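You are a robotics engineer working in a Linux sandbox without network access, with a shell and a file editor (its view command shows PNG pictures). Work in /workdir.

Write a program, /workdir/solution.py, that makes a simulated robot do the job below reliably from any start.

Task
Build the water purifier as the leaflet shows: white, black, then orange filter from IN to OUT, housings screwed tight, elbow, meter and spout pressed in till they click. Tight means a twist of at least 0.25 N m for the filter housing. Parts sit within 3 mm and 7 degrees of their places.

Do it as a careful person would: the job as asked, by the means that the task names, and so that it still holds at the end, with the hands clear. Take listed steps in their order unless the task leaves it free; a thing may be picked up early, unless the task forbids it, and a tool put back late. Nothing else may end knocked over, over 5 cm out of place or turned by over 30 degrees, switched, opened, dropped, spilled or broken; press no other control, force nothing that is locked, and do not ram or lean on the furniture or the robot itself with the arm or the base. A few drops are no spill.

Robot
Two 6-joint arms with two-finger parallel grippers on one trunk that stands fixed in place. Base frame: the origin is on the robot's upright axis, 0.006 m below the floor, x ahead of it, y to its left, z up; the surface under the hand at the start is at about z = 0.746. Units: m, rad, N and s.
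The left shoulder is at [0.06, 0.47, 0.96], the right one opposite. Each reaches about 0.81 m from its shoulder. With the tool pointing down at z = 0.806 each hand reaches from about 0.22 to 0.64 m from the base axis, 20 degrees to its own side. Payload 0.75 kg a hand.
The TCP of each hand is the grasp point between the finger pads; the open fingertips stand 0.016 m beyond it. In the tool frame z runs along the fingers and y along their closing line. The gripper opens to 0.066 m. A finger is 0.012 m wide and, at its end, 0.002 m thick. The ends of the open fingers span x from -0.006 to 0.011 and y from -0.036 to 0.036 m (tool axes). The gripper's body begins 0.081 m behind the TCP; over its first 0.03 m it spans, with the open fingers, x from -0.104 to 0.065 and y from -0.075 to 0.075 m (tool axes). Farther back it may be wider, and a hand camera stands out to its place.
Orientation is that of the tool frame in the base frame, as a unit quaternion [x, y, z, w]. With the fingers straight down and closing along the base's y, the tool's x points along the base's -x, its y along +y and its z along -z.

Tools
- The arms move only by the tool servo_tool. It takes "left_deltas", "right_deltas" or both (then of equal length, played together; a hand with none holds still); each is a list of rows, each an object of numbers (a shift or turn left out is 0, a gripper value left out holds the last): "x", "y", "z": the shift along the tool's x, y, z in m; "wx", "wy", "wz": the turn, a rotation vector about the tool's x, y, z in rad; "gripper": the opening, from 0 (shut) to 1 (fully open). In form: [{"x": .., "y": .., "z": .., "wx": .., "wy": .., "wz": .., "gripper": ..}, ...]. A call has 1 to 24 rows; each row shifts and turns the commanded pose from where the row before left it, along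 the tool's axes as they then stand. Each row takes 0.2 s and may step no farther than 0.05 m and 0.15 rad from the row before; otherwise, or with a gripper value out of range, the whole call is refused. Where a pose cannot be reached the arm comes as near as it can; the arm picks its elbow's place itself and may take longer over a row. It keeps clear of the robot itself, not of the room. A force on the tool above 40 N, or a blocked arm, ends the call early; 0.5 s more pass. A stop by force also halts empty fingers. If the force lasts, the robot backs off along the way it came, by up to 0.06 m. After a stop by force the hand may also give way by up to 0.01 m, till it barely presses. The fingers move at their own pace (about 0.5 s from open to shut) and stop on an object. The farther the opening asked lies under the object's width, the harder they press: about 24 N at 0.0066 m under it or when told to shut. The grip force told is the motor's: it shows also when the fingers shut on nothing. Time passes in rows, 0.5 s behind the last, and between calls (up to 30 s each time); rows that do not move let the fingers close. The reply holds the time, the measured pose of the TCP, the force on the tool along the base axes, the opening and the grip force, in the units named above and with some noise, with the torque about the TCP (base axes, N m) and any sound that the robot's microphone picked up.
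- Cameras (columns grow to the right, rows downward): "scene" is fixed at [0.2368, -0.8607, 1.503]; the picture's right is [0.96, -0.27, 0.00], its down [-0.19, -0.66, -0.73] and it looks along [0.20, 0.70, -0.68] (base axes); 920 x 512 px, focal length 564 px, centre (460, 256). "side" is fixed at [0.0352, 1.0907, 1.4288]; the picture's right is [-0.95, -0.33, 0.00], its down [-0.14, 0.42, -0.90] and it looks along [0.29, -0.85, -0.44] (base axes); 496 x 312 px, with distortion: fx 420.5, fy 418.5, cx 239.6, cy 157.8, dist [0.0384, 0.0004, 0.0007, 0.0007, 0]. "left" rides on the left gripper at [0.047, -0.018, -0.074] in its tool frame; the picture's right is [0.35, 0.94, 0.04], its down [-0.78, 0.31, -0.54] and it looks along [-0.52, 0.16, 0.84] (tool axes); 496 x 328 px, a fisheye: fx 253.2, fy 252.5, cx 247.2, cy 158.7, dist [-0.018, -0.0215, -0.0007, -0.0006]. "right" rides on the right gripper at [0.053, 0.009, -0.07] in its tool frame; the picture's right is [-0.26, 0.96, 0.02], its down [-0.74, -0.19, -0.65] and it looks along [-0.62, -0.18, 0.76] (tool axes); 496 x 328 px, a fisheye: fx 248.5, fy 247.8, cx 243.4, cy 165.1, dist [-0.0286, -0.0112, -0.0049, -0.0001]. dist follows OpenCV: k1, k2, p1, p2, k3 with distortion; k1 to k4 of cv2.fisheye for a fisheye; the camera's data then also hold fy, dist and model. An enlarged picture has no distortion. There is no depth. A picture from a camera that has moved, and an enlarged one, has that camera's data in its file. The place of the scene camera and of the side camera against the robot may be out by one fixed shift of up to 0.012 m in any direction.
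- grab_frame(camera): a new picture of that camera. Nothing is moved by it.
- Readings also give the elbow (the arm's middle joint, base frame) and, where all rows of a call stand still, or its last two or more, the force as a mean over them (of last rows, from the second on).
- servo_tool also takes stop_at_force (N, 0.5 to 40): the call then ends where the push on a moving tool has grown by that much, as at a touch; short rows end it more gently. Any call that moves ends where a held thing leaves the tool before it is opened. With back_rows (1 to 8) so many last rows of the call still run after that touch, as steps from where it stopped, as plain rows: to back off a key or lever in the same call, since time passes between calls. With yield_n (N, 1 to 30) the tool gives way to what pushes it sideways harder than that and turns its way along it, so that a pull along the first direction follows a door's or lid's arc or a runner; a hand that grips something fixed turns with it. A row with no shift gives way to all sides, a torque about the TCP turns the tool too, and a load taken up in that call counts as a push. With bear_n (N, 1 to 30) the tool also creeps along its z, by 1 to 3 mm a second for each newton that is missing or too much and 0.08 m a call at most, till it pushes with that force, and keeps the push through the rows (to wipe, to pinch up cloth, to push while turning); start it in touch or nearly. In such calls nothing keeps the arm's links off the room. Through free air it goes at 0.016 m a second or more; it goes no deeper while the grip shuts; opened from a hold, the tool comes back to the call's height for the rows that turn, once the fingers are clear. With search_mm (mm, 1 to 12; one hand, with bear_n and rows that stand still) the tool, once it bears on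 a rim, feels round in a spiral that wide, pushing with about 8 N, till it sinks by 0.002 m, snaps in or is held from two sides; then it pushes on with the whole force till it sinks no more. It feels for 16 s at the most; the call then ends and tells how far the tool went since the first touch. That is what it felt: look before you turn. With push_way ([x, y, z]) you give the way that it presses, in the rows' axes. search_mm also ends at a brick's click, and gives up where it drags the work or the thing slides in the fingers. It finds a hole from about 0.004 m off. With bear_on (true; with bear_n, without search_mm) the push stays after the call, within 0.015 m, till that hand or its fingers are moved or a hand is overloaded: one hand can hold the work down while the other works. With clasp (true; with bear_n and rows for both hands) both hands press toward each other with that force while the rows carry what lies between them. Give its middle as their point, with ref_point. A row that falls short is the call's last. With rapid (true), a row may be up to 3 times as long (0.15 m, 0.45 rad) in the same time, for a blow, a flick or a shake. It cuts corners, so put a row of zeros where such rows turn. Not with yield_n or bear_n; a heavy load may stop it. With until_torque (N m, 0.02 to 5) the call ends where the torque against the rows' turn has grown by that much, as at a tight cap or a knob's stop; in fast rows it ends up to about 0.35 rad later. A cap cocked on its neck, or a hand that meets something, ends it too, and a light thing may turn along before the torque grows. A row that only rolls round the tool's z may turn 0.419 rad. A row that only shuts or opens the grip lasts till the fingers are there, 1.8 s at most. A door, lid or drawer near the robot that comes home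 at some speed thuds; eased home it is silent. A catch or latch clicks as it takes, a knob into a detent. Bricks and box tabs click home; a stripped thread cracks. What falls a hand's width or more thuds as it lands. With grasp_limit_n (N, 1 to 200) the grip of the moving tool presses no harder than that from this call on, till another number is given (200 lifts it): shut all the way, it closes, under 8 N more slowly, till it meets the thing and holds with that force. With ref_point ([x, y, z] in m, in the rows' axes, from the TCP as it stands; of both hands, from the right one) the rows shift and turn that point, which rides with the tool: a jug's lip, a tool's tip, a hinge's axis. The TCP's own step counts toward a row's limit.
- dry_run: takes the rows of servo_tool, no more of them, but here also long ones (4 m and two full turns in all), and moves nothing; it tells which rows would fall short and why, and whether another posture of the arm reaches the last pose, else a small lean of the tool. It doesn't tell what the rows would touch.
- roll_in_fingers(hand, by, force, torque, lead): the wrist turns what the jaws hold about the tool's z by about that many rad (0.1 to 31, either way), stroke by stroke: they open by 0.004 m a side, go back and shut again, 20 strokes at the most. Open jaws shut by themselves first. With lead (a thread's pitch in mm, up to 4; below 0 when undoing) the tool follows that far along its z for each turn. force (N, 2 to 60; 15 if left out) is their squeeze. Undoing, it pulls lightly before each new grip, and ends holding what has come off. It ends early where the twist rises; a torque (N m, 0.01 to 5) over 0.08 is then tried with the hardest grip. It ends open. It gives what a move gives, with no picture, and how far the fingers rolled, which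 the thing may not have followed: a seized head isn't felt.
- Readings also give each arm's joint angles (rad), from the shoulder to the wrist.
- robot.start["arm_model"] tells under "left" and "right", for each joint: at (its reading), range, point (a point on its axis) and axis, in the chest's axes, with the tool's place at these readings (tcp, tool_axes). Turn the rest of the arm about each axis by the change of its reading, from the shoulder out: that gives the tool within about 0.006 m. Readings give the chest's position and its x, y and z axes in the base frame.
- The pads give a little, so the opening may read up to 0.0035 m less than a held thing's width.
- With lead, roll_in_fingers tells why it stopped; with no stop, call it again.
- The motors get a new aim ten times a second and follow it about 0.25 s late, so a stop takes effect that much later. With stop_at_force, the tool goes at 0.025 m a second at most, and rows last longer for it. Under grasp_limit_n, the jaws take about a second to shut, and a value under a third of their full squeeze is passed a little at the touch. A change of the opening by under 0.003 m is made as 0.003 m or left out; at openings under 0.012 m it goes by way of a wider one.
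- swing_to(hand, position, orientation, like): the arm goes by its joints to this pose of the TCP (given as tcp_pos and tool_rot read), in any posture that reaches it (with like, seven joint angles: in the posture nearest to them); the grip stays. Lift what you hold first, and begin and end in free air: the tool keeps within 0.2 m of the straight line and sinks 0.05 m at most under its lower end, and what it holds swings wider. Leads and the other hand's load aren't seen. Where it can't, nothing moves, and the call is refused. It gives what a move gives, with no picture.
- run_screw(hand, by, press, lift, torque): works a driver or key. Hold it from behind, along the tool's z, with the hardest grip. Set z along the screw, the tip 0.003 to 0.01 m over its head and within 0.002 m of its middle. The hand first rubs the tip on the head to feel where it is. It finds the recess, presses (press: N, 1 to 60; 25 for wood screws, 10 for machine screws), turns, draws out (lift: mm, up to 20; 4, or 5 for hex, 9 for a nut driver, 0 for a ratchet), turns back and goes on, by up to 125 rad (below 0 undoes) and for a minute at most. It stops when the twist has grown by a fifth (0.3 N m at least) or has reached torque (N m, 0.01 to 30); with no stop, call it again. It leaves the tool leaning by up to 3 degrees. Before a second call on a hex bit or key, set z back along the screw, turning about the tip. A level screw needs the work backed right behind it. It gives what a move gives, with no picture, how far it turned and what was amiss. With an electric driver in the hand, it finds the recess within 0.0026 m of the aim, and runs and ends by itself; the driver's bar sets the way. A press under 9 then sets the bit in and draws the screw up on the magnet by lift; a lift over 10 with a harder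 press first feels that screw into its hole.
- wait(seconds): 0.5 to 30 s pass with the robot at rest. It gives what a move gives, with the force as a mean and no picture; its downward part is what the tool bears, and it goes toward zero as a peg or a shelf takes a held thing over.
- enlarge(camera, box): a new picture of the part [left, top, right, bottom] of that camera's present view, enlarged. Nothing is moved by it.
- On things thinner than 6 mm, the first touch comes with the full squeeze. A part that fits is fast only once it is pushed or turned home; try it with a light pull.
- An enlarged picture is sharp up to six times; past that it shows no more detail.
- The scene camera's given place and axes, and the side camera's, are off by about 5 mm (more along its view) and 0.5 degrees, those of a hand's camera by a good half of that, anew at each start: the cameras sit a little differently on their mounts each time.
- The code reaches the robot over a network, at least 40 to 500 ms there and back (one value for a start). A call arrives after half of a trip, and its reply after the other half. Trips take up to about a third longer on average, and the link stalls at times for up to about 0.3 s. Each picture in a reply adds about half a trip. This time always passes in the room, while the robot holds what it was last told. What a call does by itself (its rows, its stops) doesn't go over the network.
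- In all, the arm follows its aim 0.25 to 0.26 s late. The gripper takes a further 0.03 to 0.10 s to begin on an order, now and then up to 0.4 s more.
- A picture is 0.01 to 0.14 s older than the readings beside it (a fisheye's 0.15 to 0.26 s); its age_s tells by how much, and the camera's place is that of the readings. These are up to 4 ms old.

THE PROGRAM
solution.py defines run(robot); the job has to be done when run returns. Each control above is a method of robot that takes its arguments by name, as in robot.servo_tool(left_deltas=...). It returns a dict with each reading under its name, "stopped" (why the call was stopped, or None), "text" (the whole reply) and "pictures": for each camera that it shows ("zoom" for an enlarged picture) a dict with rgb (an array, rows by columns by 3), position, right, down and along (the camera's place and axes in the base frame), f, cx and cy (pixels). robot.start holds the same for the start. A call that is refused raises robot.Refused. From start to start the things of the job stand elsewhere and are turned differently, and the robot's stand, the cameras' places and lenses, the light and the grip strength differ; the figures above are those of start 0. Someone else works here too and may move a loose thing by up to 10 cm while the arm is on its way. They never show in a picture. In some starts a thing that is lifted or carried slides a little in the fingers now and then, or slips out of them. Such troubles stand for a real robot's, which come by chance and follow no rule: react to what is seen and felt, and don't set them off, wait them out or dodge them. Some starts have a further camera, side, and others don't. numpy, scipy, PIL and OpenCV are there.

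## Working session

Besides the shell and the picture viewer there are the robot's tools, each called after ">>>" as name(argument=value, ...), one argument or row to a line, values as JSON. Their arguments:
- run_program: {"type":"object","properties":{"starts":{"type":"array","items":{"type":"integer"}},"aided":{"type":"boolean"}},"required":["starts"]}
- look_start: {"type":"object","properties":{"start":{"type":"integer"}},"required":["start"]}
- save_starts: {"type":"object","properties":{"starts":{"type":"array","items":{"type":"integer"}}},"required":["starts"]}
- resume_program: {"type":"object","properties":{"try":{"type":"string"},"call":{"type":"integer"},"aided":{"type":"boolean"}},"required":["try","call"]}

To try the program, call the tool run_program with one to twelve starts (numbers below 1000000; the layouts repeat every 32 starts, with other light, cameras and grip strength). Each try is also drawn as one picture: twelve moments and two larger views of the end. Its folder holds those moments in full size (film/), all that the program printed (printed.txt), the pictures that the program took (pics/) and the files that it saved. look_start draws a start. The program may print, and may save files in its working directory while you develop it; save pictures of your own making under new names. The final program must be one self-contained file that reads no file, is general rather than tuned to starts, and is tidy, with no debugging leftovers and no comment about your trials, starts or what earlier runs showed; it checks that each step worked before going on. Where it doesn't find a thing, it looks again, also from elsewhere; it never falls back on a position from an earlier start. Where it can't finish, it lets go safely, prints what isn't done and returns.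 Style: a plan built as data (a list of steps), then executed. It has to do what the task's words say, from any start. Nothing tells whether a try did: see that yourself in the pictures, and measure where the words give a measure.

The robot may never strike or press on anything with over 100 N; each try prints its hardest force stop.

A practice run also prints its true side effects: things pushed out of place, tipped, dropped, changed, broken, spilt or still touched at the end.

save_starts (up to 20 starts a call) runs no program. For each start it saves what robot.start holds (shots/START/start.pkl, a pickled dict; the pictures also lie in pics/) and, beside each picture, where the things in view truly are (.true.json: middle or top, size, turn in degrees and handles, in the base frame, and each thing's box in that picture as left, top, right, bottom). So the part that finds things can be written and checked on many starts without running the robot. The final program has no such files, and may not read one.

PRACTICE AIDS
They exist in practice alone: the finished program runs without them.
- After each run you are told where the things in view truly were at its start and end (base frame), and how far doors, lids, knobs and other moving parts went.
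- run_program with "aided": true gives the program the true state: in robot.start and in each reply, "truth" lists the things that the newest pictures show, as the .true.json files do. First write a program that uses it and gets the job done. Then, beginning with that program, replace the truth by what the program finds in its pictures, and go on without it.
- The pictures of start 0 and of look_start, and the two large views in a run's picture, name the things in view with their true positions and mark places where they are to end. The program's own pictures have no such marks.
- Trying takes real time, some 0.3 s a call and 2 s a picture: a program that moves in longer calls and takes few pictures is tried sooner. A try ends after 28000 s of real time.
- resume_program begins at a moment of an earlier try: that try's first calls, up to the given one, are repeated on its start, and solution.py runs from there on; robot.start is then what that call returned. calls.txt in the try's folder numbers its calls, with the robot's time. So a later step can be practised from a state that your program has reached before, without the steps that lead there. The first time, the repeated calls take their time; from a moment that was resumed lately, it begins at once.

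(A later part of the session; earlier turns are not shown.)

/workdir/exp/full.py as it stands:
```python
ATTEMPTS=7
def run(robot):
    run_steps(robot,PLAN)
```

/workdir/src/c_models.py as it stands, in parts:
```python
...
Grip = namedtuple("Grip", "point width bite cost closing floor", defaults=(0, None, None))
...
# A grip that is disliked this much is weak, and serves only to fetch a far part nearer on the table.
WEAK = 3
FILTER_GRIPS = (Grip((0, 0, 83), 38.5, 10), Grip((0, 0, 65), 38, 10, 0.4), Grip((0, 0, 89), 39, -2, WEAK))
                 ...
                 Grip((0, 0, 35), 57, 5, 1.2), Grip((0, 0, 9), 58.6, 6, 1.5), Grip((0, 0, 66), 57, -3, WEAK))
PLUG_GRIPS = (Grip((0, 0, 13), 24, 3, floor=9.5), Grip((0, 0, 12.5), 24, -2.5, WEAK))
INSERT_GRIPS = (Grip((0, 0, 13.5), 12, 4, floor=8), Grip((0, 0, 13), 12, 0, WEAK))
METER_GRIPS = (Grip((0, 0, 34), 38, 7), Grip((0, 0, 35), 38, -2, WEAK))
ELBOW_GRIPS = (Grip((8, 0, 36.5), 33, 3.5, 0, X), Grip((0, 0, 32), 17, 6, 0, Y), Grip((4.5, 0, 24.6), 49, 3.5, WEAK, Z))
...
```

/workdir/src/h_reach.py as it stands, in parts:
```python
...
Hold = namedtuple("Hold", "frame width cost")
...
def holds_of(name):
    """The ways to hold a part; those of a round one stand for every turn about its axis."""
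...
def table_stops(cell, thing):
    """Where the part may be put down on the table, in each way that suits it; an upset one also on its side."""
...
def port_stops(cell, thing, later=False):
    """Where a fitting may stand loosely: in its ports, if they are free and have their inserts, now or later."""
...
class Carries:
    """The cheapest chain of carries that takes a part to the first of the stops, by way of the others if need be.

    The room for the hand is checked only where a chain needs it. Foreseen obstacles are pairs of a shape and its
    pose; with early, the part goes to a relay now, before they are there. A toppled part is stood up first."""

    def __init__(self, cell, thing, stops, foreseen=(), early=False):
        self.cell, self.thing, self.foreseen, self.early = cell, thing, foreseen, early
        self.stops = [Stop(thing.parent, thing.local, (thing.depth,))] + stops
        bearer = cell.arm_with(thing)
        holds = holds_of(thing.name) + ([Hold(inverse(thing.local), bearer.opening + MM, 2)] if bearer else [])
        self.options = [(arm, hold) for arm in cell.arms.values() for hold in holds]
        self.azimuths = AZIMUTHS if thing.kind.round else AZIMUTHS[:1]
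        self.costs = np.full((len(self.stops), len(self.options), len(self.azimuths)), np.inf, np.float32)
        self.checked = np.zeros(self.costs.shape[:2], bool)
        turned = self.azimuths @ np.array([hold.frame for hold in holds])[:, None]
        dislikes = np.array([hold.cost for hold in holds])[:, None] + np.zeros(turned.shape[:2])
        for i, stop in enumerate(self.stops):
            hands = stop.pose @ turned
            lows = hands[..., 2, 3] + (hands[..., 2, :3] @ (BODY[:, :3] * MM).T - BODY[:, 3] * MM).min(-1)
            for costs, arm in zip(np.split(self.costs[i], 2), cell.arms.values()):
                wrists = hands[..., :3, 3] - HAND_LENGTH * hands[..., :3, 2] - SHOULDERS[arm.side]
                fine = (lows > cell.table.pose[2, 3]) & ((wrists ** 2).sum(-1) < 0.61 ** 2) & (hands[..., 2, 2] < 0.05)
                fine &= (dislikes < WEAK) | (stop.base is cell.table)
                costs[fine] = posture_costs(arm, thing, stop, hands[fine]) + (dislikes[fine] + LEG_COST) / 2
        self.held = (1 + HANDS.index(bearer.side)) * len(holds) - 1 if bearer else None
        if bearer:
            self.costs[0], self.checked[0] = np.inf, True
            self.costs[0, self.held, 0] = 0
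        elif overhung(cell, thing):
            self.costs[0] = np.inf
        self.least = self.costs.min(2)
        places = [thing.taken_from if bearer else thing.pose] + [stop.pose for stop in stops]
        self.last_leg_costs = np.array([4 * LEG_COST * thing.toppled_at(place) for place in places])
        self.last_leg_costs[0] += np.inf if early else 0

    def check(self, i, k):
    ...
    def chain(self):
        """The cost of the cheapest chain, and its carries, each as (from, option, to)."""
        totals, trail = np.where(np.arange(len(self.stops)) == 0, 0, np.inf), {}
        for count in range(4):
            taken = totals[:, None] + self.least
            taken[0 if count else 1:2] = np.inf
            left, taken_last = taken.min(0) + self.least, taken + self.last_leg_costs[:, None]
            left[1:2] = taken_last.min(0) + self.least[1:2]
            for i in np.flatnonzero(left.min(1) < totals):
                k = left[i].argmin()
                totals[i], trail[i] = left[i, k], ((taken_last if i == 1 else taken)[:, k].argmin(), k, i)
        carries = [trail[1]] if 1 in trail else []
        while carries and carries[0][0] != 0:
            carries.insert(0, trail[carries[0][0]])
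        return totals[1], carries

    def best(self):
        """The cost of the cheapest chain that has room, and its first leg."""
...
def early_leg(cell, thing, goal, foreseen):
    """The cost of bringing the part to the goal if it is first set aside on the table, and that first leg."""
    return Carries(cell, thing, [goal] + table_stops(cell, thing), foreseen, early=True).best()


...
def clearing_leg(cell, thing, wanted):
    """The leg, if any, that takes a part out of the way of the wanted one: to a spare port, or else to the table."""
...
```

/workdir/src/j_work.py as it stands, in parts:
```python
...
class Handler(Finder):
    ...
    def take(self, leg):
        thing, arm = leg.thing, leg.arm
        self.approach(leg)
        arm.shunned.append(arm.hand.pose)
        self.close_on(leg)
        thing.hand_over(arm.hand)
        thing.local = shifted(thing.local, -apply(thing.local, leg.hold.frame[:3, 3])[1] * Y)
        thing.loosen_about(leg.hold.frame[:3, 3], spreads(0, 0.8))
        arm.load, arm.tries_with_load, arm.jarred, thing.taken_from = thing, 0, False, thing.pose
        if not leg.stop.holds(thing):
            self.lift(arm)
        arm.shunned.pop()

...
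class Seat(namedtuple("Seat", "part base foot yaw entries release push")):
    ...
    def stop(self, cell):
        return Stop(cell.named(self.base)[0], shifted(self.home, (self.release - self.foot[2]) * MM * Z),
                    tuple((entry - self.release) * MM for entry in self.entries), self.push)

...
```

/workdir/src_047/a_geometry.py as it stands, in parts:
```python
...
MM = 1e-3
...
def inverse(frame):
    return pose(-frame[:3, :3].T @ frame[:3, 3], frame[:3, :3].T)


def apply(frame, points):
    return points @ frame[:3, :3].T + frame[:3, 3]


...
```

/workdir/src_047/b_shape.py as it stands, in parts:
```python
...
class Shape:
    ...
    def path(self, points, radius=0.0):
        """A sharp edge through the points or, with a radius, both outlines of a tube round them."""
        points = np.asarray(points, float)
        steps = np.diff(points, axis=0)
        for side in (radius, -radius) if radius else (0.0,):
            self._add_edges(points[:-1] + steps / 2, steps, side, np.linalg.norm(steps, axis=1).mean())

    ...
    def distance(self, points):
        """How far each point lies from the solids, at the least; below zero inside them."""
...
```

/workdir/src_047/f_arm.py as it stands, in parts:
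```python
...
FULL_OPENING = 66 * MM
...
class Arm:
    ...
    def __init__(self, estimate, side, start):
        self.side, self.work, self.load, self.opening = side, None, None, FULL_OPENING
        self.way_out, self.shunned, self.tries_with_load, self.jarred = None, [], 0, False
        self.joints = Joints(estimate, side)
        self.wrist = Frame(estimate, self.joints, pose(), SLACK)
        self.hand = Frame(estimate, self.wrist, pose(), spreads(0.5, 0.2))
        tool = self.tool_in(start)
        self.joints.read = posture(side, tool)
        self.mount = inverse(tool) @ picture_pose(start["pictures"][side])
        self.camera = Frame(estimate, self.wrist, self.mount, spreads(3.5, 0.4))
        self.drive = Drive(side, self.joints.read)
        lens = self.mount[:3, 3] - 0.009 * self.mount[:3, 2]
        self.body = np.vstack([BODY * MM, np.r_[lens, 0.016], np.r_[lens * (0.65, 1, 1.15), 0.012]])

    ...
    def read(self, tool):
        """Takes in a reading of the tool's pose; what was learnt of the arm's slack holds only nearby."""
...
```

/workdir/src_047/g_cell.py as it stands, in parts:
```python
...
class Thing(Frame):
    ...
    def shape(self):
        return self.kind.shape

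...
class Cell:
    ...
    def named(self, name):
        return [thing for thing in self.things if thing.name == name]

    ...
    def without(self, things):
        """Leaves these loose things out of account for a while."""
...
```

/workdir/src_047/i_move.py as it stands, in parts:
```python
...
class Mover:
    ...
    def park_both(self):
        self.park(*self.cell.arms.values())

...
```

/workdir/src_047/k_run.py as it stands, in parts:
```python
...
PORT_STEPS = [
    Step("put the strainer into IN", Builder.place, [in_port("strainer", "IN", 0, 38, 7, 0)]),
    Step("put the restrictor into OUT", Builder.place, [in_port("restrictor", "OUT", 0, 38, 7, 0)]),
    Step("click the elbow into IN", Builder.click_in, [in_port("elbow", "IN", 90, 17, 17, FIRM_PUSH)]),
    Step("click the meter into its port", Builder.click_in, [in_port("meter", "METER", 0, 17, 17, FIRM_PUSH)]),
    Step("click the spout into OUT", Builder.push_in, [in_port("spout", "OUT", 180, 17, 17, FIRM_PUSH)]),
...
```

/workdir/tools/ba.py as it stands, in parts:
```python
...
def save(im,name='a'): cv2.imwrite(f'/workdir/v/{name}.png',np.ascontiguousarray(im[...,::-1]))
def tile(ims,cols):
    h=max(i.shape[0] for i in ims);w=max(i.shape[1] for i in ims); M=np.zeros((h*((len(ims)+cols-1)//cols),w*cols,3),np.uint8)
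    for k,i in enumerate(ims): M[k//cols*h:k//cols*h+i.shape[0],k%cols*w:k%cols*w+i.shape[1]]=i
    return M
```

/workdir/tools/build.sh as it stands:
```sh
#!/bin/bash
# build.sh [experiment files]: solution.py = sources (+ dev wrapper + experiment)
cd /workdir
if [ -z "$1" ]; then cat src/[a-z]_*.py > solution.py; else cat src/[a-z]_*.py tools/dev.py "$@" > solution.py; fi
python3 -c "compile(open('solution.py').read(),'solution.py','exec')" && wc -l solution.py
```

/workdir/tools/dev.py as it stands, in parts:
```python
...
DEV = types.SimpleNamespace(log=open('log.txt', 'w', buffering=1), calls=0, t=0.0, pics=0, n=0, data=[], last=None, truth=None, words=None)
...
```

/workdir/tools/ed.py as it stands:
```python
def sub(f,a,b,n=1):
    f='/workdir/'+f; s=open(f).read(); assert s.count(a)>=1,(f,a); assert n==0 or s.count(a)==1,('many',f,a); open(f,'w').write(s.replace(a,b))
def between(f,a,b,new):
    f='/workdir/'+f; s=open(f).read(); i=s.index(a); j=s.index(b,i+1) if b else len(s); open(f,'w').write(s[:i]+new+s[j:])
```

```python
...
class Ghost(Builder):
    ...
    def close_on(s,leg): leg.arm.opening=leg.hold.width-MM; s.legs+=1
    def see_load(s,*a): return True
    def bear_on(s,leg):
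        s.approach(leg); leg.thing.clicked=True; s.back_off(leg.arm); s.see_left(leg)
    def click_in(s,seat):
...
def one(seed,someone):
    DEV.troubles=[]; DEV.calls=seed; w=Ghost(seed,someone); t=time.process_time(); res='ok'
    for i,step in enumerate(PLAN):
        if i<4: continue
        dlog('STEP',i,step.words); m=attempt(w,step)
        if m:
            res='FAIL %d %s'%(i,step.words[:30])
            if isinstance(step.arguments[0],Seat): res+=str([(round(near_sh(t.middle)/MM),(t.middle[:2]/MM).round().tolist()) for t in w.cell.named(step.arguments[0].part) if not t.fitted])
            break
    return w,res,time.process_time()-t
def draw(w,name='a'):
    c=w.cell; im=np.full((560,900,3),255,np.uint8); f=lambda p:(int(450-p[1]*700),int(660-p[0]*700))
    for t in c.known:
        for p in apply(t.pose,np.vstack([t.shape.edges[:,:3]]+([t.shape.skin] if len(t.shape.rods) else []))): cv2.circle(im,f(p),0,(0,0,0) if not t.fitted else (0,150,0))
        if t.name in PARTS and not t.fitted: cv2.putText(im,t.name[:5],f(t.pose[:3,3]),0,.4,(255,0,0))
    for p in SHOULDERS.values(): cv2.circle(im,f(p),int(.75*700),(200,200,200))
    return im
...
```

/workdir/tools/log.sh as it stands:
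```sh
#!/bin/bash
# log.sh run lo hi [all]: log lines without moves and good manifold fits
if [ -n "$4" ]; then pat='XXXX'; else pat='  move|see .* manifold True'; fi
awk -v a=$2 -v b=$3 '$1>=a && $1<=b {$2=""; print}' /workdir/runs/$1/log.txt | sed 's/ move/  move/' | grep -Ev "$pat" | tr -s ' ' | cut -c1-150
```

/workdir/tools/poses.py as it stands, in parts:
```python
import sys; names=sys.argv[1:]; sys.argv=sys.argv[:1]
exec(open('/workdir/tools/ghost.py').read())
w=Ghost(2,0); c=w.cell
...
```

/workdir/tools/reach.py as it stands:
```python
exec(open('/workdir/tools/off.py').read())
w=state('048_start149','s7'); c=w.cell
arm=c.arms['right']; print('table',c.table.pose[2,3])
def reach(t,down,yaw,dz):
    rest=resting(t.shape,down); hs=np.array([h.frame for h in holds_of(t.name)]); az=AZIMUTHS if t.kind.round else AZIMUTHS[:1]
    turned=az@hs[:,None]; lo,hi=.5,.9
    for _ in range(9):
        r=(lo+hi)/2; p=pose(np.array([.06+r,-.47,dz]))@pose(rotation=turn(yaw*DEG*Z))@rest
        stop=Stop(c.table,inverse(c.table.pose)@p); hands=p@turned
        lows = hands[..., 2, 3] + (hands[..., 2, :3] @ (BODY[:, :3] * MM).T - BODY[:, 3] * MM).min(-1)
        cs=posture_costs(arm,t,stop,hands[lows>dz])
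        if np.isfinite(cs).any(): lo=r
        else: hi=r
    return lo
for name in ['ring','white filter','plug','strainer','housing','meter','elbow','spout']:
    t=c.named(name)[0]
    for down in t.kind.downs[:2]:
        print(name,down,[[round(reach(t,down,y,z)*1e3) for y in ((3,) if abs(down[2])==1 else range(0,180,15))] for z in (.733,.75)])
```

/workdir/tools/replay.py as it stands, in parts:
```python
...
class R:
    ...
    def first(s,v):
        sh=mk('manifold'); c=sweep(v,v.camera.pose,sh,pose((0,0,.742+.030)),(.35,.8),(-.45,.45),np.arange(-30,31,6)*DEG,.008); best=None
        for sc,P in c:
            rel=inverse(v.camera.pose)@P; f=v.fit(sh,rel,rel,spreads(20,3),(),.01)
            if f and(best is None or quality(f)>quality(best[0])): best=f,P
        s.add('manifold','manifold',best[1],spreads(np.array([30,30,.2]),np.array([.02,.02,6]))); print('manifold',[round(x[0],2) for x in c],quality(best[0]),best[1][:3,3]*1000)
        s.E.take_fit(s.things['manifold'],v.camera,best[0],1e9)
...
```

```bash
cd /workdir && for s in 3 5 11 14; do echo == $s; awk '/FAR |NOFAR/{on=1} /STEP/{on=0} on&&/FAR|FETCHED|CLOSED|TROUBLE|INHAND|LOCATED/{$2="";print}' runs/050_start$s/log.txt | tr -s ' ' | cut -c1-100; done
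```

```text
== 3
125 FAR plug left 0.7404166357521095
137 CLOSED plug op 22.1 of 24.0 [-1.9 0.6 -1. -0. -0.5 0.1]
145 INHAND plug [-0.2 0.1 0.4 0.6 1.6 0. ]
148 INHAND plug [ 0.3 -0.2 0. 0.1 0.4 -0. ]
158 FETCHED plug True [ 1.2 0.2 -0. -0. -0. -0. ]
186 FAR white filter left 0.7763478408160461
198 CLOSED white filter op 36.8 of 39.0 [-0.4 -0.5 0.2 -0.2 -0.1 0.1]
205 INHAND white filter [ 0.9 0. -0.7 -0.5 -0.8 0. ]
208 INHAND white filter [ 0. 0. -0.2 -0.1 0.1 -0. ]
218 FETCHED white filter True [ 1.1 -0.7 -0. -0. 0. -0. ]
246 FAR housing right 0.7331965780554406
259 TROUBLE the fingers missed the plug
259 CLOSED plug op 0.0 of 24.0 [-5.4 -1.3 -3.8 0.2 -0.7 -0.3]
272 LOCATED plug True [503.1 83.9 755.3] [522.5 109.7 755.2] [0. 0. 1.]
281 CLOSED housing op 57.3 of 58.6 [-0.2 0.1 0.5 0. 0.1 -0.2]
285 INHAND housing [-0.2 -0.3 0.4 0.2 -0.5 -0.1]
288 INHAND housing [ 0.1 0.1 0.5 0.4 -0.7 0. ]
299 FAR housing right 0.7277558749030978
310 CLOSED housing op 55.7 of 57.0 [ 0.1 0.8 0.1 -0.1 -0.1 0.1]
315 INHAND housing [ 0.2 -0.1 -0.1 0.5 -1.1 -0.2]
319 INHAND housing [-0. 0.1 0. -0. -0. 0. ]
329 FETCHED housing True [ 0.5 0.8 -0.2 0. 0. 0. ]
329 NOFAR elbow
357 FAR meter right 0.7520923994579151
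368 CLOSED meter op 36.3 of 38.0 [ 2.2 -0.8 0.5 0.1 0.6 0.1]
374 INHAND meter [ 0.2 0.1 -0.3 -0.4 1. 0. ]
377 INHAND meter [ 0.1 0. -0. -0.1 0.1 0. ]
386 FETCHED meter True [ 0.7 1.4 0.1 0. 0. -0. ]
411 FAR restrictor left 0.7365568891381379
423 CLOSED restrictor op 11.3 of 12.0 [ 0.9 1.4 0.5 -0.3 -0.1 -0.1]
428 INHAND restrictor [0.2 0.1 0.1 0.3 0. 0.1]
432 INHAND restrictor [ 0.2 -0. -0. 0.1 0. 0. ]
442 FETCHED restrictor True [ 0.7 -0.5 0. -0. 0. 0. ]
470 FAR plug left 0.7357960219486277
482 CLOSED plug op 21.9 of 24.0 [-3.1 0.4 -1.3 -0.1 -0.4 -0.2]
488 INHAND plug [ 0.2 0. 0. 0.7 -1.7 0.1]
492 INHAND plug [-0. -0.1 0.3 0.5 0.2 0. ]
502 FETCHED plug True [ 1. -0.6 -0. -0. 0. -0. ]
== 5
112 FAR plug left 0.7388710811452783
124 CLOSED plug op 21.3 of 24.0 [-0.4 1.2 0. -0.4 -0.1 -0.1]
129 INHAND plug [-0.4 0.4 0.3 1.3 1.9 0.1]
130 TROUBLE the plug slipped out of the fingers
142 LOCATED plug True [ 405.5 -160.2 836.2] [ 331.8 -259.4 752.4] [ 0. 0. -1.]
142 NOFAR plug
170 FAR white filter left 0.775269108196012
183 CLOSED white filter op 36.7 of 39.0 [-1.2 -0.6 -0.7 0.2 -0.2 0.1]
188 INHAND white filter [ 0.8 1.8 -0.5 -0.6 -0.4 0.1]
192 INHAND white filter [ 0. 0.2 0.6 2.2 -0.2 0. ]
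202 FETCHED white filter True [ 0.2 -0.9 0. -0. 0. -0. ]
220 NOFAR housing
279 FAR elbow right 0.6919656266284359
288 CLOSED elbow op 49.1 of 49.0 [ 0. -0. 0.8 -0.2 0. -0.2]
295 INHAND elbow [-0.7 0.4 -0.4 -0.9 -0.4 0.1]
298 INHAND elbow [ 0.2 -0.2 -0. 0. 0. 0.6]
308 FETCHED elbow True [-0.6 2.3 2. -3.2 -5.1 1.6]
== 11
114 FAR plug left 0.7392350513683748
125 CLOSED plug op 22.4 of 24.0 [-2. 1.1 0.4 -0.2 -0.3 0. ]
130 INHAND plug [-0.2 0. -0. 0.2 2. 0. ]
133 INHAND plug [ 0.1 0. 0. -0. 0.4 0. ]
143 FETCHED plug True [ 1.5 -1.9 -0. 0. -0. 0. ]
174 FAR white filter left 0.7755742186446605
187 CLOSED white filter op 36.7 of 39.0 [-4.2 -0.2 -1. 0.1 -0.7 0.1]
192 INHAND white filter [ 0.6 1.6 -0.5 1. 0.3 0. ]
196 INHAND white filter [ 0.3 0.7 0. -0.4 0.2 0. ]
207 FETCHED white filter True [ 0.9 -0.7 0.1 0. -0. 0. ]
238 FAR housing right 0.7250446782459247
250 CLOSED housing op 55.1 of 57.0 [ 0. 0.1 -0.3 -0. 0. -0.3]
255 INHAND housing [-0.4 0.8 -0.2 0.4 0.1 0. ]
260 INHAND housing [-0.6 0.7 -0. -0.2 -0.1 -0.1]
269 FETCHED housing True [-1.7 3.2 -0. 0.1 -0.1 -0.1]
296 FAR elbow left 0.6931281549504928
305 CLOSED elbow op 49.1 of 49.0 [ 0.2 -0.9 0.2 0. 0.1 -0.1]
309 INHAND elbow [-0.6 0.7 -0.5 0.1 -0.5 0.2]
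312 INHAND elbow [-0.2 -0. -0.1 0.2 -0.1 -0. ]
321 FETCHED elbow True [ 2. -2.9 2.4 0. 5.8 1.9]
347 FAR meter left 0.7535725255740987
356 CLOSED meter op 35.9 of 38.0 [ 0.3 -0.2 -0.2 0.2 0.2 0.1]
361 INHAND meter [-0.4 -0.1 -0.6 -0.9 0. 0. ]
362 TROUBLE the meter slipped out of the fingers
370 LOCATED meter True [545.8 6.6 859.4] [574.3 -37.4 760.5] [ 0.5 -0.7 0.4]
381 CLOSED meter op 36.2 of 38.0 [-1.5 1.5 -0.4 0.2 -0.2 0.2]
386 INHAND meter [-0.4 -0.3 1. 0.1 -0.7 0. ]
389 INHAND meter [-0.1 -0.1 0.1 -0. -0.1 0. ]
399 FAR meter left 0.7518164353820712
411 CLOSED meter op 36.2 of 38.0 [ 4.3 -0.2 1.9 0.2 0.6 -0.2]
416 INHAND meter [-0.5 2. -0.4 -0.5 0.3 -0. ]
419 INHAND meter [ 0.2 -0.8 -0.2 0.6 0.1 0. ]
428 FETCHED meter True [ 0.5 0.2 0.1 -0. -0. 0. ]
455 FAR restrictor left 0.7343816643858047
466 CLOSED restrictor op 10.5 of 12.0 [1.1 1.1 0.2 0. 0.1 0.1]
471 INHAND restrictor [-0.9 0.2 0.5 0.4 0.7 0.2]
474 INHAND restrictor [-0.2 -0. 0.8 -0.1 -0.3 -0. ]
483 FETCHED restrictor True [ 2. -2.2 0.1 0. -0. -0. ]
511 FAR plug left 0.7345272119576668
522 TROUBLE the fingers missed the plug
522 CLOSED plug op 0.0 of 24.0 [ 0.7 0.3 1. 0.1 -0.2 0.1]
534 LOCATED plug True [ 363. -197.6 755. ] [ 379. -224.2 755.4] [0. 0. 1.]
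543 CLOSED plug op 22.4 of 24.0 [0.2 0. 0.3 0. 0.1 0.1]
547 INHAND plug [-0.7 -0. 0.3 -0.1 -0.3 0. ]
550 INHAND plug [-0. -0. -0. -0. 0.3 0. ]
560 FAR plug left 0.7342105649599713
571 TROUBLE the fingers missed the plug
571 CLOSED plug op 0.0 of 24.0 [-1.2 0.3 0.2 0.1 -0.2 0.1]
583 LOCATED plug True [ 365.2 -198.2 755.1] [ 364.2 -246.9 755.2] [-0. 0. 1.]
592 CLOSED plug op 22.4 of 24.0 [ 0.2 -0. 0.2 -0.2 -0.1 -0.1]
596 INHAND plug [-0.3 -0. 0.5 -0.1 -0.4 0. ]
599 INHAND plug [ 0. -0. -0.2 -0. 0.4 0. ]
609 FAR plug left 0.7339933536857696
620 CLOSED plug op 22.4 of 24.0 [ 1.1 0.6 1.2 -0. -0. -0.1]
624 INHAND plug [-0.4 0.2 0.5 0.2 1.9 0.2]
627 INHAND plug [ 0.2 0. 0.1 -0.1 0.6 0. ]
637 FETCHED plug True [ 0.2 -0.4 -0. -0. 0. -0. ]
== 14
128 FAR plug right 0.7402154848063323
137 CLOSED plug op 21.2 of 24.0 [-0.1 -0.5 -0.8 -0. -0.1 -0. ]
142 INHAND plug [ 0.1 0.1 0. -1.5 0.6 -0. ]
146 INHAND plug [ 0.1 0.3 0. -0.6 0.2 0. ]
156 FETCHED plug True [ 1.6 0. 0. 0. 0. -0. ]
182 FAR white filter left 0.7746934333581434
194 CLOSED white filter op 36.7 of 39.0 [ 1.2 0.1 0.5 0.2 -0.1 0.2]
199 INHAND white filter [0.7 1.2 0.2 1. 0. 0. ]
203 INHAND white filter [ 0.3 0.4 0.1 -0.2 0.2 0. ]
213 FETCHED white filter True [ 0.4 0.3 -0. -0. -0. -0. ]
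213 NOFAR housing
239 FAR elbow right 0.6890705359023606
250 CLOSED elbow op 49.3 of 49.0 [-1. -1.2 -0.4 0.2 -0.3 0.2]
255 INHAND elbow [-0.3 -0.5 -0.2 -1.1 -0. -1.2]
258 INHAND elbow [-0. -0. -0. -0.1 0. -0.3]
268 FETCHED elbow True [ 1. -0.1 0.8 2.6 4.5 -0.1]
296 FAR meter right 0.7524796777652414
307 CLOSED meter op 36.0 of 38.0 [ 0.3 -3.3 -0.6 0.4 0.1 0. ]
313 INHAND meter [-0.4 0.1 -0.2 -1.5 -0. 0. ]
316 INHAND meter [-0.2 0.1 0.1 -0.3 -0. 0.1]
325 FETCHED meter True [ 0.8 0.2 0. 0. -0. -0. ]
353 FAR restrictor right 0.7355214155182896
362 CLOSED restrictor op 10.4 of 12.0 [-0.5 0.1 -0.6 -0. -0.1 -0.2]
366 INHAND restrictor [-0. -0.2 0.7 0. -0.1 -0.1]
370 INHAND restrictor [-0.1 -0. 0.1 -0.1 0.1 0. ]
380 FETCHED restrictor True [ 1.3 0.4 0. 0. 0. -0. ]
397 NOFAR plug
```

```bash
cd /workdir && python - <<'E'
import sys; sys.path.insert(0,'tools')
from ed import *
sub('src/c_models.py','WEAK = 3','WEAK = 6')
sub('src/c_models.py','Grip((0, 0, 12.5), 24, -2.5, WEAK)','Grip((0, 0, 13), 24, 0, WEAK)')
sub('src/c_models.py','Grip((0, 0, 35), 38, -2, WEAK)','Grip((0, 0, 34), 38, -1, WEAK)')
sub('src/h_reach.py','''        holds = holds_of(thing.name) + ([Hold(inverse(thing.local), bearer.opening + MM, 2)] if bearer else [])
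''','''        holds = holds_of(thing.name)
        if bearer:
            holds = holds + [Hold(inverse(thing.local), bearer.opening + MM, max(bearer.hold.cost, 2))]
''')
sub('src/f_arm.py','''        self.side, self.work, self.load, self.opening = side, None, None, FULL_OPENING
''','''        self.side, self.work, self.load, self.hold, self.opening = side, None, None, None, FULL_OPENING
''')
sub('src/j_work.py','''        arm.load, arm.tries_with_load, arm.jarred, thing.taken_from = thing, 0, False, thing.pose
''','''        arm.load, arm.hold, arm.tries_with_load, arm.jarred, thing.taken_from = thing, leg.hold, 0, False, thing.pose
''')
E
awk 'length>120' src/*.py; python tools/reach.py | grep -E "^(plug|meter)"
(python tools/ghost.py 100 140 0.3 > /tmp/g0.txt 2>&1 &  python tools/ghost.py 140 180 0.3 > /tmp/g1.txt 2>&1 ; wait); cut -c1-200 /tmp/g0.txt /tmp/g1.txt | grep -v "^[0-9]* ok [0-9]* \[[0-9, ]*\] [0-9]*s *\({'SOMEONE[^,]*}\)\? *$"; cat /tmp/g?.txt | wc -l
```

```text
plug [-0. -0. -1.] [[736], [748]]
plug [0. 0. 1.] [[731], [741]]
meter [-0. -0. -1.] [[752], [760]]
meter [0. 0. 1.] [[734], [744]]
Still running in the background as job /tmp/bash_jobs.1000/daaf83df05ce (pid 17633).
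```

```bash
cat /tmp/bash_jobs.1000/daaf83df05ce/stdout | tail -n +5; grep -h FAIL /tmp/g?.txt | cut -c1-400
```

```text
102 FAIL 23 click the elbow into IN[(647, [593.0, 104.0])] 15 [65, 105, 95] 104s  
112 FAIL 23 click the elbow into IN[(473, [7.0, 0.0])] 17 [105, 165, 65] 51s {'no free way for arm': 4, 'elbow needs another hold': 1, 'elbow was not found': 1} 
114 FAIL 13 push a plug into the orange fi[(768, [695.0, 37.0])] 8  17s {'SOMEONE moved plug': 1} 
124 FAIL 23 click the elbow into IN[(328, [315.0, 264.0])] 17 [45, 85, 45] 32s  
125 FAIL 13 push a plug into the orange fi[(730, [679.0, -83.0])] 8  37s  
129 ok 21 [105, 65, 145] 43s {'noturn elbow': 1} 
140 FAIL 20 screw a housing tight over the[(761, [676.0, 22.0])] 11 [35, 85] 34s  
159 FAIL 13 push a plug into the orange fi[(747, [709.0, 100.0])] 8  12s  
163 FAIL 13 push a plug into the orange fi[(736, [679.0, 72.0])] 9  25s  
170 FAIL 23 click the elbow into IN[(304, [309.0, 297.0])] 18 [85, 115, 21] 38s  
172 FAIL 23 click the elbow into IN[(631, [590.0, 128.0])] 16 [105, 165, 75] 43s  
80
102 FAIL 23 click the elbow into IN[(647, [593.0, 104.0])] 15 [65, 105, 95] 104s  
112 FAIL 23 click the elbow into IN[(473, [7.0, 0.0])] 17 [105, 165, 65] 51s {'no free way for arm': 4, 'elbow needs another hold': 1, 'elbow was not found': 1} 
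114 FAIL 13 push a plug into the orange fi[(768, [695.0, 37.0])] 8  17s {'SOMEONE moved plug': 1} 
124 FAIL 23 click the elbow into IN[(328, [315.0, 264.0])] 17 [45, 85, 45] 32s  
125 FAIL 13 push a plug into the orange fi[(730, [679.0, -83.0])] 8  37s  
140 FAIL 20 screw a housing tight over the[(761, [676.0, 22.0])] 11 [35, 85] 34s  
159 FAIL 13 push a plug into the orange fi[(747, [709.0, 100.0])] 8  12s  
163 FAIL 13 push a plug into the orange fi[(736, [679.0, 72.0])] 9  25s  
170 FAIL 23 click the elbow into IN[(304, [309.0, 297.0])] 18 [85, 115, 21] 38s  
172 FAIL 23 click the elbow into IN[(631, [590.0, 128.0])] 16 [105, 165, 75] 43s  
```

```bash
cd /workdir && cat > tools/gdraw.py <<'E'
import sys; seeds=list(map(int,sys.argv[1:])); sys.argv=sys.argv[:1]
exec(open('/workdir/tools/ghost.py').read())
ims=[]
for s in seeds:
    w=Ghost(s,.3); im=draw(w)[60:520,60:840].copy(); cv2.putText(im,str(s),(5,20),0,.7,(0,0,255)); ims.append(cv2.resize(im,None,fx=.8,fy=.8,interpolation=cv2.INTER_AREA))
save(tile(ims,2))
E
python tools/gdraw.py 102 112 124 170 172 125
```

```text
(no output)
```

View /workdir/v/a.png

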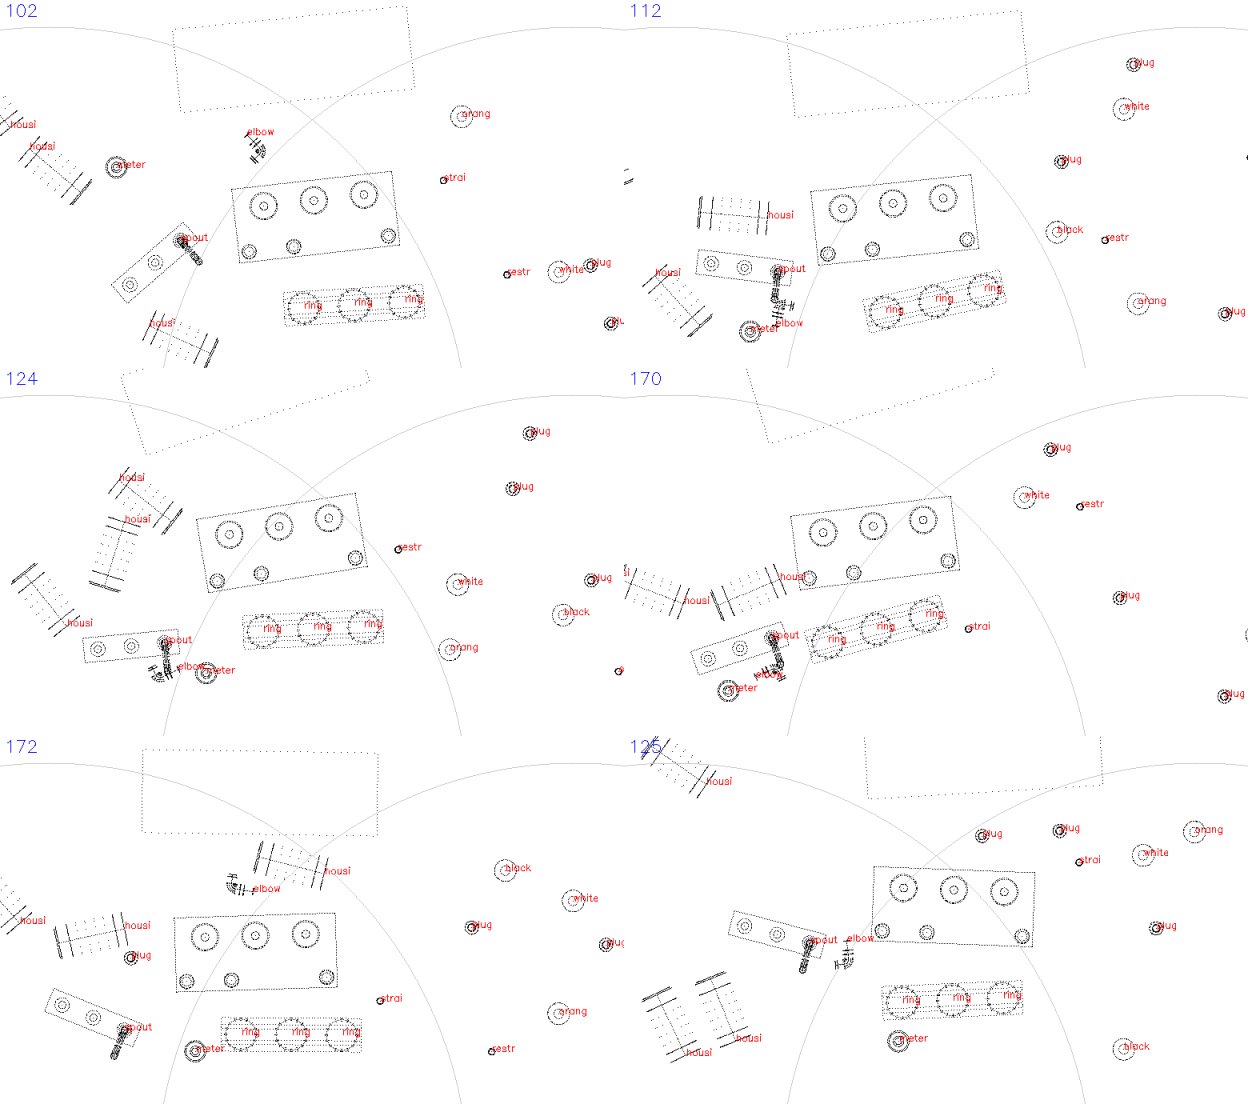

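```bash
cd /workdir && python - <<'E'
import sys; sys.path.insert(0,'tools')
from ed import *
sub('src/h_reach.py','''        self.last_leg_costs[0] += np.inf if early else 0
''','''        self.barred_at_first = np.array([early and stop.base is not cell.table for stop in self.stops])
''')
sub('src/h_reach.py','''            for i in np.flatnonzero(left.min(1) < totals):
''','''            left[self.barred_at_first & (count == 0)] = np.inf
            for i in np.flatnonzero(left.min(1) < totals):
''')
sub('src/h_reach.py','with early, the part goes to a relay now, before they are there. A toppled part is stood up first.','with early, the part goes to the table now, before they are there. A toppled part is stood up first.')
sub('src/h_reach.py','''    return Carries(cell, thing, [goal] + table_stops(cell, thing), foreseen, early=True).best()
''','''    stops = [goal] + table_stops(cell, thing) + port_stops(cell, thing, later=True)
    return Carries(cell, thing, stops, foreseen, early=True).best()
''')
E
awk 'length>120' src/*.py
cat > /tmp/dbg.py <<'E'
import sys; seeds=list(map(int,sys.argv[1:])); sys.argv=sys.argv[:1]
exec(open('/workdir/tools/ghost.py').read())
ATTEMPTS=4
for s in seeds:
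    DEV.log=open('/tmp/off/dbg%d.txt'%s,'w',buffering=1)
    w,res,t=one(s,.3); print(s,res,DEV.troubles[:4],w.near,flush=True); c=w.cell
    if res!='ok':
        e=c.named('elbow')[0]
        if not e.parent: continue
        goal=PORT_STEPS[2].arguments[0].stop(c)
        print(' holder gap',c.holder.shape.distance(apply(inverse(c.holder.pose)@e.pose,e.shape.skin)).min())
        with c.without([t for t in c.loose if t is not e]):
            k=Carries(c,e,[goal]+table_stops(c,e)+port_stops(c,e)); n=np.isfinite(k.least[0]).sum()
            for i in np.flatnonzero(np.isfinite(k.least[0])): k.check(0,i)
            print(' holds',n,np.isfinite(k.least[0]).sum(),k.best()[0])
        print(' clearing',[(t.name,bool(clearing_leg(c,t,e))) for t in c.loose if t is not e])
E
python /tmp/dbg.py 102 124 112 > /tmp/d0.txt & python /tmp/dbg.py 172 170 > /tmp/d1.txt; wait; cat /tmp/d0.txt /tmp/d1.txt
```

```text
102 ok [] []
124 FAIL 23 click the elbow into IN[(328, [315.0, 264.0])] [] []
 holder gap 0.016188967435293862
 holds 44 31 4.882874131202698
 clearing [('meter', True), ('spout', True)]
112 FAIL 23 click the elbow into IN[(308, [298.0, 275.0])] ['112:no free way for arm', '112:no free way for arm', '112:no free way for arm', '112:no free way for arm'] []
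 holder gap 0.03254185950638062
 holds 1 1 6.561079829931259
 clearing [('meter', True), ('spout', True)]
172 ok [] []
170 FAIL 23 click the elbow into IN[(304, [309.0, 297.0])] [] []
 holder gap 0.0229971161781332
 holds 41 32 4.284623026847839
 clearing [('meter', True), ('spout', True)]
```

```bash
cd /workdir && python - <<'E'
import sys; sys.path.insert(0,'tools')
from ed import *
sub('tools/ghost.py','    def see_load(s,*a): return True\n','''    def see_load(s,*a): return True
    def check_up(s,things): s.park_both()
''')
sub('tools/ghost.py',"res='FAIL %d %s'%(i,step.words[:30])","res='FAIL %d %s <%s>'%(i,step.words[:30],repr(m)[:40])")
E
sed -i 's/ATTEMPTS=4/ATTEMPTS=8/' /tmp/dbg.py
python /tmp/dbg.py 124 112 125 > /tmp/d0.txt & python /tmp/dbg.py 170 163 159 140 > /tmp/d1.txt; wait; cat /tmp/d0.txt /tmp/d1.txt | grep -v "^ " | cut -c1-300; grep -A40 "STEP 23" /tmp/off/dbg112.txt | cut -c1-160 | head -30
```

```text
124 ok ['124:elbow was hemmed in'] []
112 FAIL 23 click the elbow into IN <Trouble('the elbow was not found')>[(473, [7.0, 0.0])] ['112:no free way for arm', '112:no free way for arm', '112:no free way for arm', '112:no free way for arm'] []
125 FAIL 13 push a plug into the orange fi <OutOfReach('no hand can bring the plug t>[(730, [679.0, -83.0])] ['125:no hand can bring plug to its place', '125:no hand can bring plug to its place', '125:no hand can bring plug to its place', '125:no hand can bring plug to its place'] []
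170 ok ['170:elbow was hemmed in'] []
163 ok ['163:plug was hemmed in'] []
159 FAIL 13 push a plug into the orange fi <OutOfReach('no hand can bring the plug t>[(747, [709.0, 100.0])] ['159:no hand can bring plug to its place', '159:no hand can bring plug to its place', '159:no hand can bring plug to its place', '159:no hand can bring plug to its place'] []
140 FAIL 20 screw a housing tight over the <OutOfReach('no hand can bring the housin>[(761, [676.0, 22.0])] ['140:no hand can bring housing to its place', '140:no hand can bring housing to its place', '140:no hand can bring housing to its place', '140:no hand can bring housing to its place'] []
 112    0.0 STEP 23 click the elbow into IN
 112    0.0 LEG elbow 9.2 0.8s left  tilt 33>33 w33 from [297.6 274.7 755.9] to [477.3 373.7   8.6] yaw 0 False
 112    0.0 LEG elbow 6.1 0.6s left held tilt 33>33 w33 from [297.6 274.7 789.9] to [477.3 373.7   8.6] yaw 0 False
 112    0.0 TROUBLE no free way for the arm
 112    0.0 LEG elbow 6.1 0.6s left held tilt 33>33 w33 from [297.6 274.7 789.9] to [490.5 373.3   8.6] yaw 30 False
 112    0.0 TROUBLE no free way for the arm
 112    0.0 LEG elbow 6.1 0.6s left held tilt 33>33 w33 from [297.6 274.7 789.9] to [417.3 473.7   8.6] yaw 0 False
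 112    0.0 TROUBLE no free way for the arm
 112    0.0 TROUBLE no free way for the arm
 112    0.0 CLIPPED [-0.9  0.5  2.6  2.3  0.5 -3. ]
 112    0.0 CLIPPED [-0.9  0.5  2.5  2.3  0.5 -3. ]
 112    0.0 CLIPPED [-0.9  0.5  2.5  2.3  0.5 -3.1]
 112    0.0 CLIPPED [-0.9  0.6  2.5  2.3  0.5 -3.1]
 112    0.0 CLIPPED [-0.9  0.6  2.5  2.3  0.6 -3.1]
 112    0.0 CLIPPED [-0.9  0.6  2.5  2.3  0.6 -3.1]
 112    0.0 CLIPPED [-0.9  0.7  2.5  2.3  0.6 -3.1]
 112    0.0 CLIPPED [-0.9  0.7  2.5  2.3  0.6 -3.1]
 112    0.0 CLIPPED [-0.9  0.7  2.5  2.3  0.6 -3.1]
 112    0.0 CLIPPED [-0.9  0.8  2.5  2.3  0.6 -3.1]
 112    0.0 CLIPPED [-0.9  0.8  2.5  2.3  0.6 -3.1]
 112    0.0 CLIPPED [-0.9  0.8  2.4  2.3  0.6 -3.1]
 112    0.0 CLIPPED [-0.9  0.8  2.4  2.3  0.7 -3. ]
 112    0.0 CLIPPED [-0.9  0.9  2.4  2.3  0.7 -3. ]
 112    0.0 CLIPPED [-0.9  0.9  2.4  2.3  0.7 -3. ]
 112    0.0 CLIPPED [-0.9  0.9  2.4  2.3  0.7 -3. ]
 112    0.0 CLIPPED [-0.9  1.   2.4  2.3  0.7 -3. ]
 112    0.0 CLIPPED [-0.9  1.   2.4  2.3  0.7 -3. ]
 112    0.0 CLIPPED [-0.9  1.   2.3  2.3  0.7 -3. ]
 112    0.0 CLIPPED [-0.9  1.3  2.1  2.3  0.7 -3. ]
 112    0.0 TROUBLE the elbow needs another hold
```

```bash
cd /workdir; tools/log.sh 048_start143 985 1052 | cut -c1-130; echo; tools/log.sh 048_start150 935 975 | cut -c1-130
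```

```text
987 see left spout True e0.91 c0.70 s0.71 [-0.4 0.6 0.6 -1.4 0.4 0. ]
990 see left spout True e0.91 c0.70 s0.53 [ 0.3 -0.3 1.5 0.1 -0. -0.3]
994 CLOSED spout op 10.4 of 11.8 [-0. 0.2 0. -0.1 0.2 -0. ]
998 see left spout True e0.52 c0.70 s0.84 [ 0.8 -1.1 0.3 1.8 0.5 1. ]
998 INHAND spout [ 0.3 -1.2 1. 2.1 -0.1 -0. ]
998 LEG spout 2.7 0.0s left held tilt 41>42 w11 from [367.9 220.7 831. ] to [ -78. -125. 24.] yaw 180 True
1000 at [ -77. -124. 50.4 0.1 -0.1 179.9]
1002 see scene spout True e0.83 c0.70 s0.84 [-0.9 -1.6 -0.5 -1.8 -0.9 -0.2]
1003 see left spout False e0.46 c0.70 s0.87 [ 0.2 0.5 -1.1 -0.6 -0.6 0.8]
1003 INHAND spout [-0.7 1.9 -1.1 -1.7 0. -0.3]
1003 TROUBLE the spout is not seen in the fingers
1003 LEG spout 3.2 0.0s left held tilt 42>40 w11 from [344.8 -95.8 871.3] to [ -78. -125. 24.] yaw 180 True
1005 see scene fingers True e0.80 c0.81 s1.00 [ 0.1 -1.1 -0.2 -0.2 -0.2 0.3]
1005 see scene spout True e0.83 c0.70 s0.83 [ 0. -0.2 -0.2 0.1 -0.2 -0.5]
1007 see scene fingers True e0.62 c0.70 s1.00 [-0.1 -0.7 -0.1 -0.1 -0.2 0.3]
1007 see scene spout True e0.89 c0.70 s0.84 [-0.1 -0.5 -1.2 -0.5 0.1 0.2]
1010 at [ -80.4 -123.9 45.7 0.2 -0.5 180. ]
1012 see scene spout True e0.86 c0.70 s0.84 [-0.4 0.4 0.4 -0.1 0. -0.1]
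1014 see left spout False e0.48 c0.70 s0.87 [ 0.7 -1. -0.8 -0.4 -0. 0.8]
1014 INHAND spout [-0.1 -0.3 -0. -0.1 -0.1 -0. ]
1014 TROUBLE the spout is not seen in the fingers
1014 LEG spout 4.5 1.8s left held tilt 40>40 w11 from [342. -98.3 865.3] to [ -78. -125. 24.] yaw -120 False
1016 see scene fingers True e0.80 c0.71 s1.00 [ 0.2 -0.5 -0.1 0. -0.2 -0. ]
1016 see scene spout True e0.80 c0.70 s0.83 [-0.2 0.4 1.2 0.2 0.1 -0.1]
1018 see scene fingers True e0.68 c0.65 s1.00 [-0. -0.1 -0.1 -0. -0.2 0. ]
1018 see scene spout True e0.84 c0.70 s0.82 [-0.1 -0.2 0.1 0.1 -0. 0.1]
1020 at [ -78.4 -126.1 50.6 -0.4 0.2 -120. ]
1022 see scene spout True e0.78 c0.70 s0.85 [ 0.2 3.3 0.6 -0.7 0.7 -1.5]
1023 see side spout True e0.98 c0.70 s0.38 [-0.6 4.7 0.4 0.4 -0.2 0.4]
1024 see left spout False e0.49 c0.70 s0.83 [-0. -0.9 0.6 0.1 0.2 0.4]
1024 INHAND spout [ 0.1 1. 6.1 -1.5 -0.4 -0.4]
1025 at [ -78.2 -125.4 45.5 -0. -0.2 -120. ]
1026 at [ -77.4 -125.6 43.8 -0.1 0.2 -120. ]
1027 at [ -77.2 -125.5 40.3 -0.1 0.1 -119.9]
1028 at [ -77.2 -124.6 36.6 0. 0.1 -119.9]
1029 at [ -77.2 -124.8 36.2 -0.2 0.1 -119.9]
1030 at [ -78.9 -123.6 29.9 0.3 -0.1 -119.7]
1031 at [ -78.9 -123.6 22.3 0.4 -0.2 -119.8]
1032 at [ -77.7 -124.7 22.1 -0. -0.1 -120.2]
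1033 at [ -78. -125. 22.2 -0. -0.2 -120.3]
1040 see scene spout True e0.78 c0.70 s0.85 [ 0.4 2.1 2.8 2.8 0.8 -3. ]
1041 see side spout True e0.89 c0.70 s0.87 [ 0.1 0.4 0.7 0.8 -3. 0.8]
1045 see right spout True e0.69 c0.70 s0.84 [-0.5 -2.4 4.4 0.9 -3.9 0.3]
1048 see right spout True e0.75 c0.70 s0.83 [ 0.9 -0.5 1.5 -1.6 -1.5 -3.6]
1051 see right spout True e0.79 c0.70 s0.82 [ 0.1 -3.2 2.8 -1.3 4.3 -1.5]
1051 SEEN spout True [ -78. -125.2 22.2 -1.4 -2.8 -117.7]
1051 LEG spout 2.4 1.3s right tilt 3>0 w12 from [ 352.9 -122.8 839.5] to [ -78. -125. 24.] yaw 180 True

938 CLOSED elbow op 29.6 of 33.0 [-0.2 -1.2 0. 0.1 0.2 -0.1]
943 see right elbow True e0.63 c0.60 s0.90 [ 0.2 -1.1 2.7 3.9 1.1 -3.4]
943 INHAND elbow [ 1.2 0.6 1.1 -2.7 2.1 -1.1]
943 LEG elbow 4.3 0.4s right held tilt 34>57 w31 from [424.2 38.1 782.8] to [-78. 125. 24.] yaw -90 False
946 at [-77.6 123.9 48.5 -0. 0.2 -90.1]
948 see scene elbow True e0.68 c0.92 s0.45 [-0.3 -0.3 -0.3 -0.1 -0.7 -0.5]
949 see side elbow True e0.85 c0.89 s0.52 [-0.4 1.6 0.4 -0.7 -0.3 0.5]
950 see right elbow True e0.83 c0.87 s0.90 [ 0.4 0. 1.1 0. 0.5 -0.2]
950 INHAND elbow [ 0.1 -0.2 0.4 0.8 0.6 -0.2]
951 at [-77.4 124.3 47.1 -0. -0.1 -90. ]
952 at [-77.3 124.2 43.1 -0. 0.2 -90.2]
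953 at [-77.4 126. 41. -0.1 -0.3 -90.1]
954 at [-77.9 125.2 38.8 -0.2 -0.2 -89.9]
955 at [-77.1 126. 37.7 -0.6 -0.4 -90.1]
956 at [-77.1 126. 37.5 -0.6 -0.3 -90.1]
957 at [-78. 126.7 37.4 0.1 -0.9 -89.6]
958 at [-78. 125.3 38.3 -0.4 -0.3 -89.6]
958 TROUBLE the elbow did not go down into its place
958 LEG elbow 5.0 0.4s right held tilt 58>58 w31 from [ 435.5 -122.5 834.6] to [-78. 125. 24.] yaw -150 False
959 at [-77.4 126.8 52.2 -0.7 -0.4 -89.3]
960 at [-77.8 124.9 64.5 -0.6 -0.4 -89.4]
961 at [-77.8 125.5 74. -0.4 -0.3 -89.5]
962 see right elbow True e0.97 c0.78 s0.90 [ 2.6 -0.2 0.1 1.1 3. -1.6]
962 INHAND elbow [ 0. 0.5 0.4 -0.7 3.4 0.1]
964 at [ -77. 124.7 50.6 -0.2 0.4 -149.9]
966 see scene elbow True e0.76 c0.73 s0.85 [ 0.2 -0.5 0.4 1. 1.3 0.2]
967 see side elbow True e0.85 c0.65 s0.87 [-0.2 -0.1 -0.5 -0.5 0.5 0.2]
968 see right elbow True e0.94 c0.92 s0.90 [ 0.5 -0. -0. -0.1 0.4 -1.5]
968 INHAND elbow [-0.1 0.3 -0.2 -0.4 -0.4 0.9]
969 at [ -78.7 124.7 44.6 0. 0.1 -150.3]
970 at [ -78. 124.3 41.6 0.1 0.1 -150. ]
971 at [ -77.8 125.1 42.3 -0. -0.2 -149.8]
972 at [ -77.7 125.7 41.6 -0.2 -0.3 -150. ]
973 at [ -78.6 124.7 36.8 0.2 0. -150. ]
974 at [ -78.7 125.6 28. 0.7 -0.2 -149.6]
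975 at [ -78. 125.9 23.3 0.4 -0.4 -149.8]
```

```bash
cd /workdir && tools/build.sh && python tools/unused.py; awk 'length>120' src/*.py; diff -r src src_047 | grep -c '^[<>]'; tools/build.sh exp/full.py
```

```text
2832 solution.py
never loaded: ['run']
54
2989 solution.py
```

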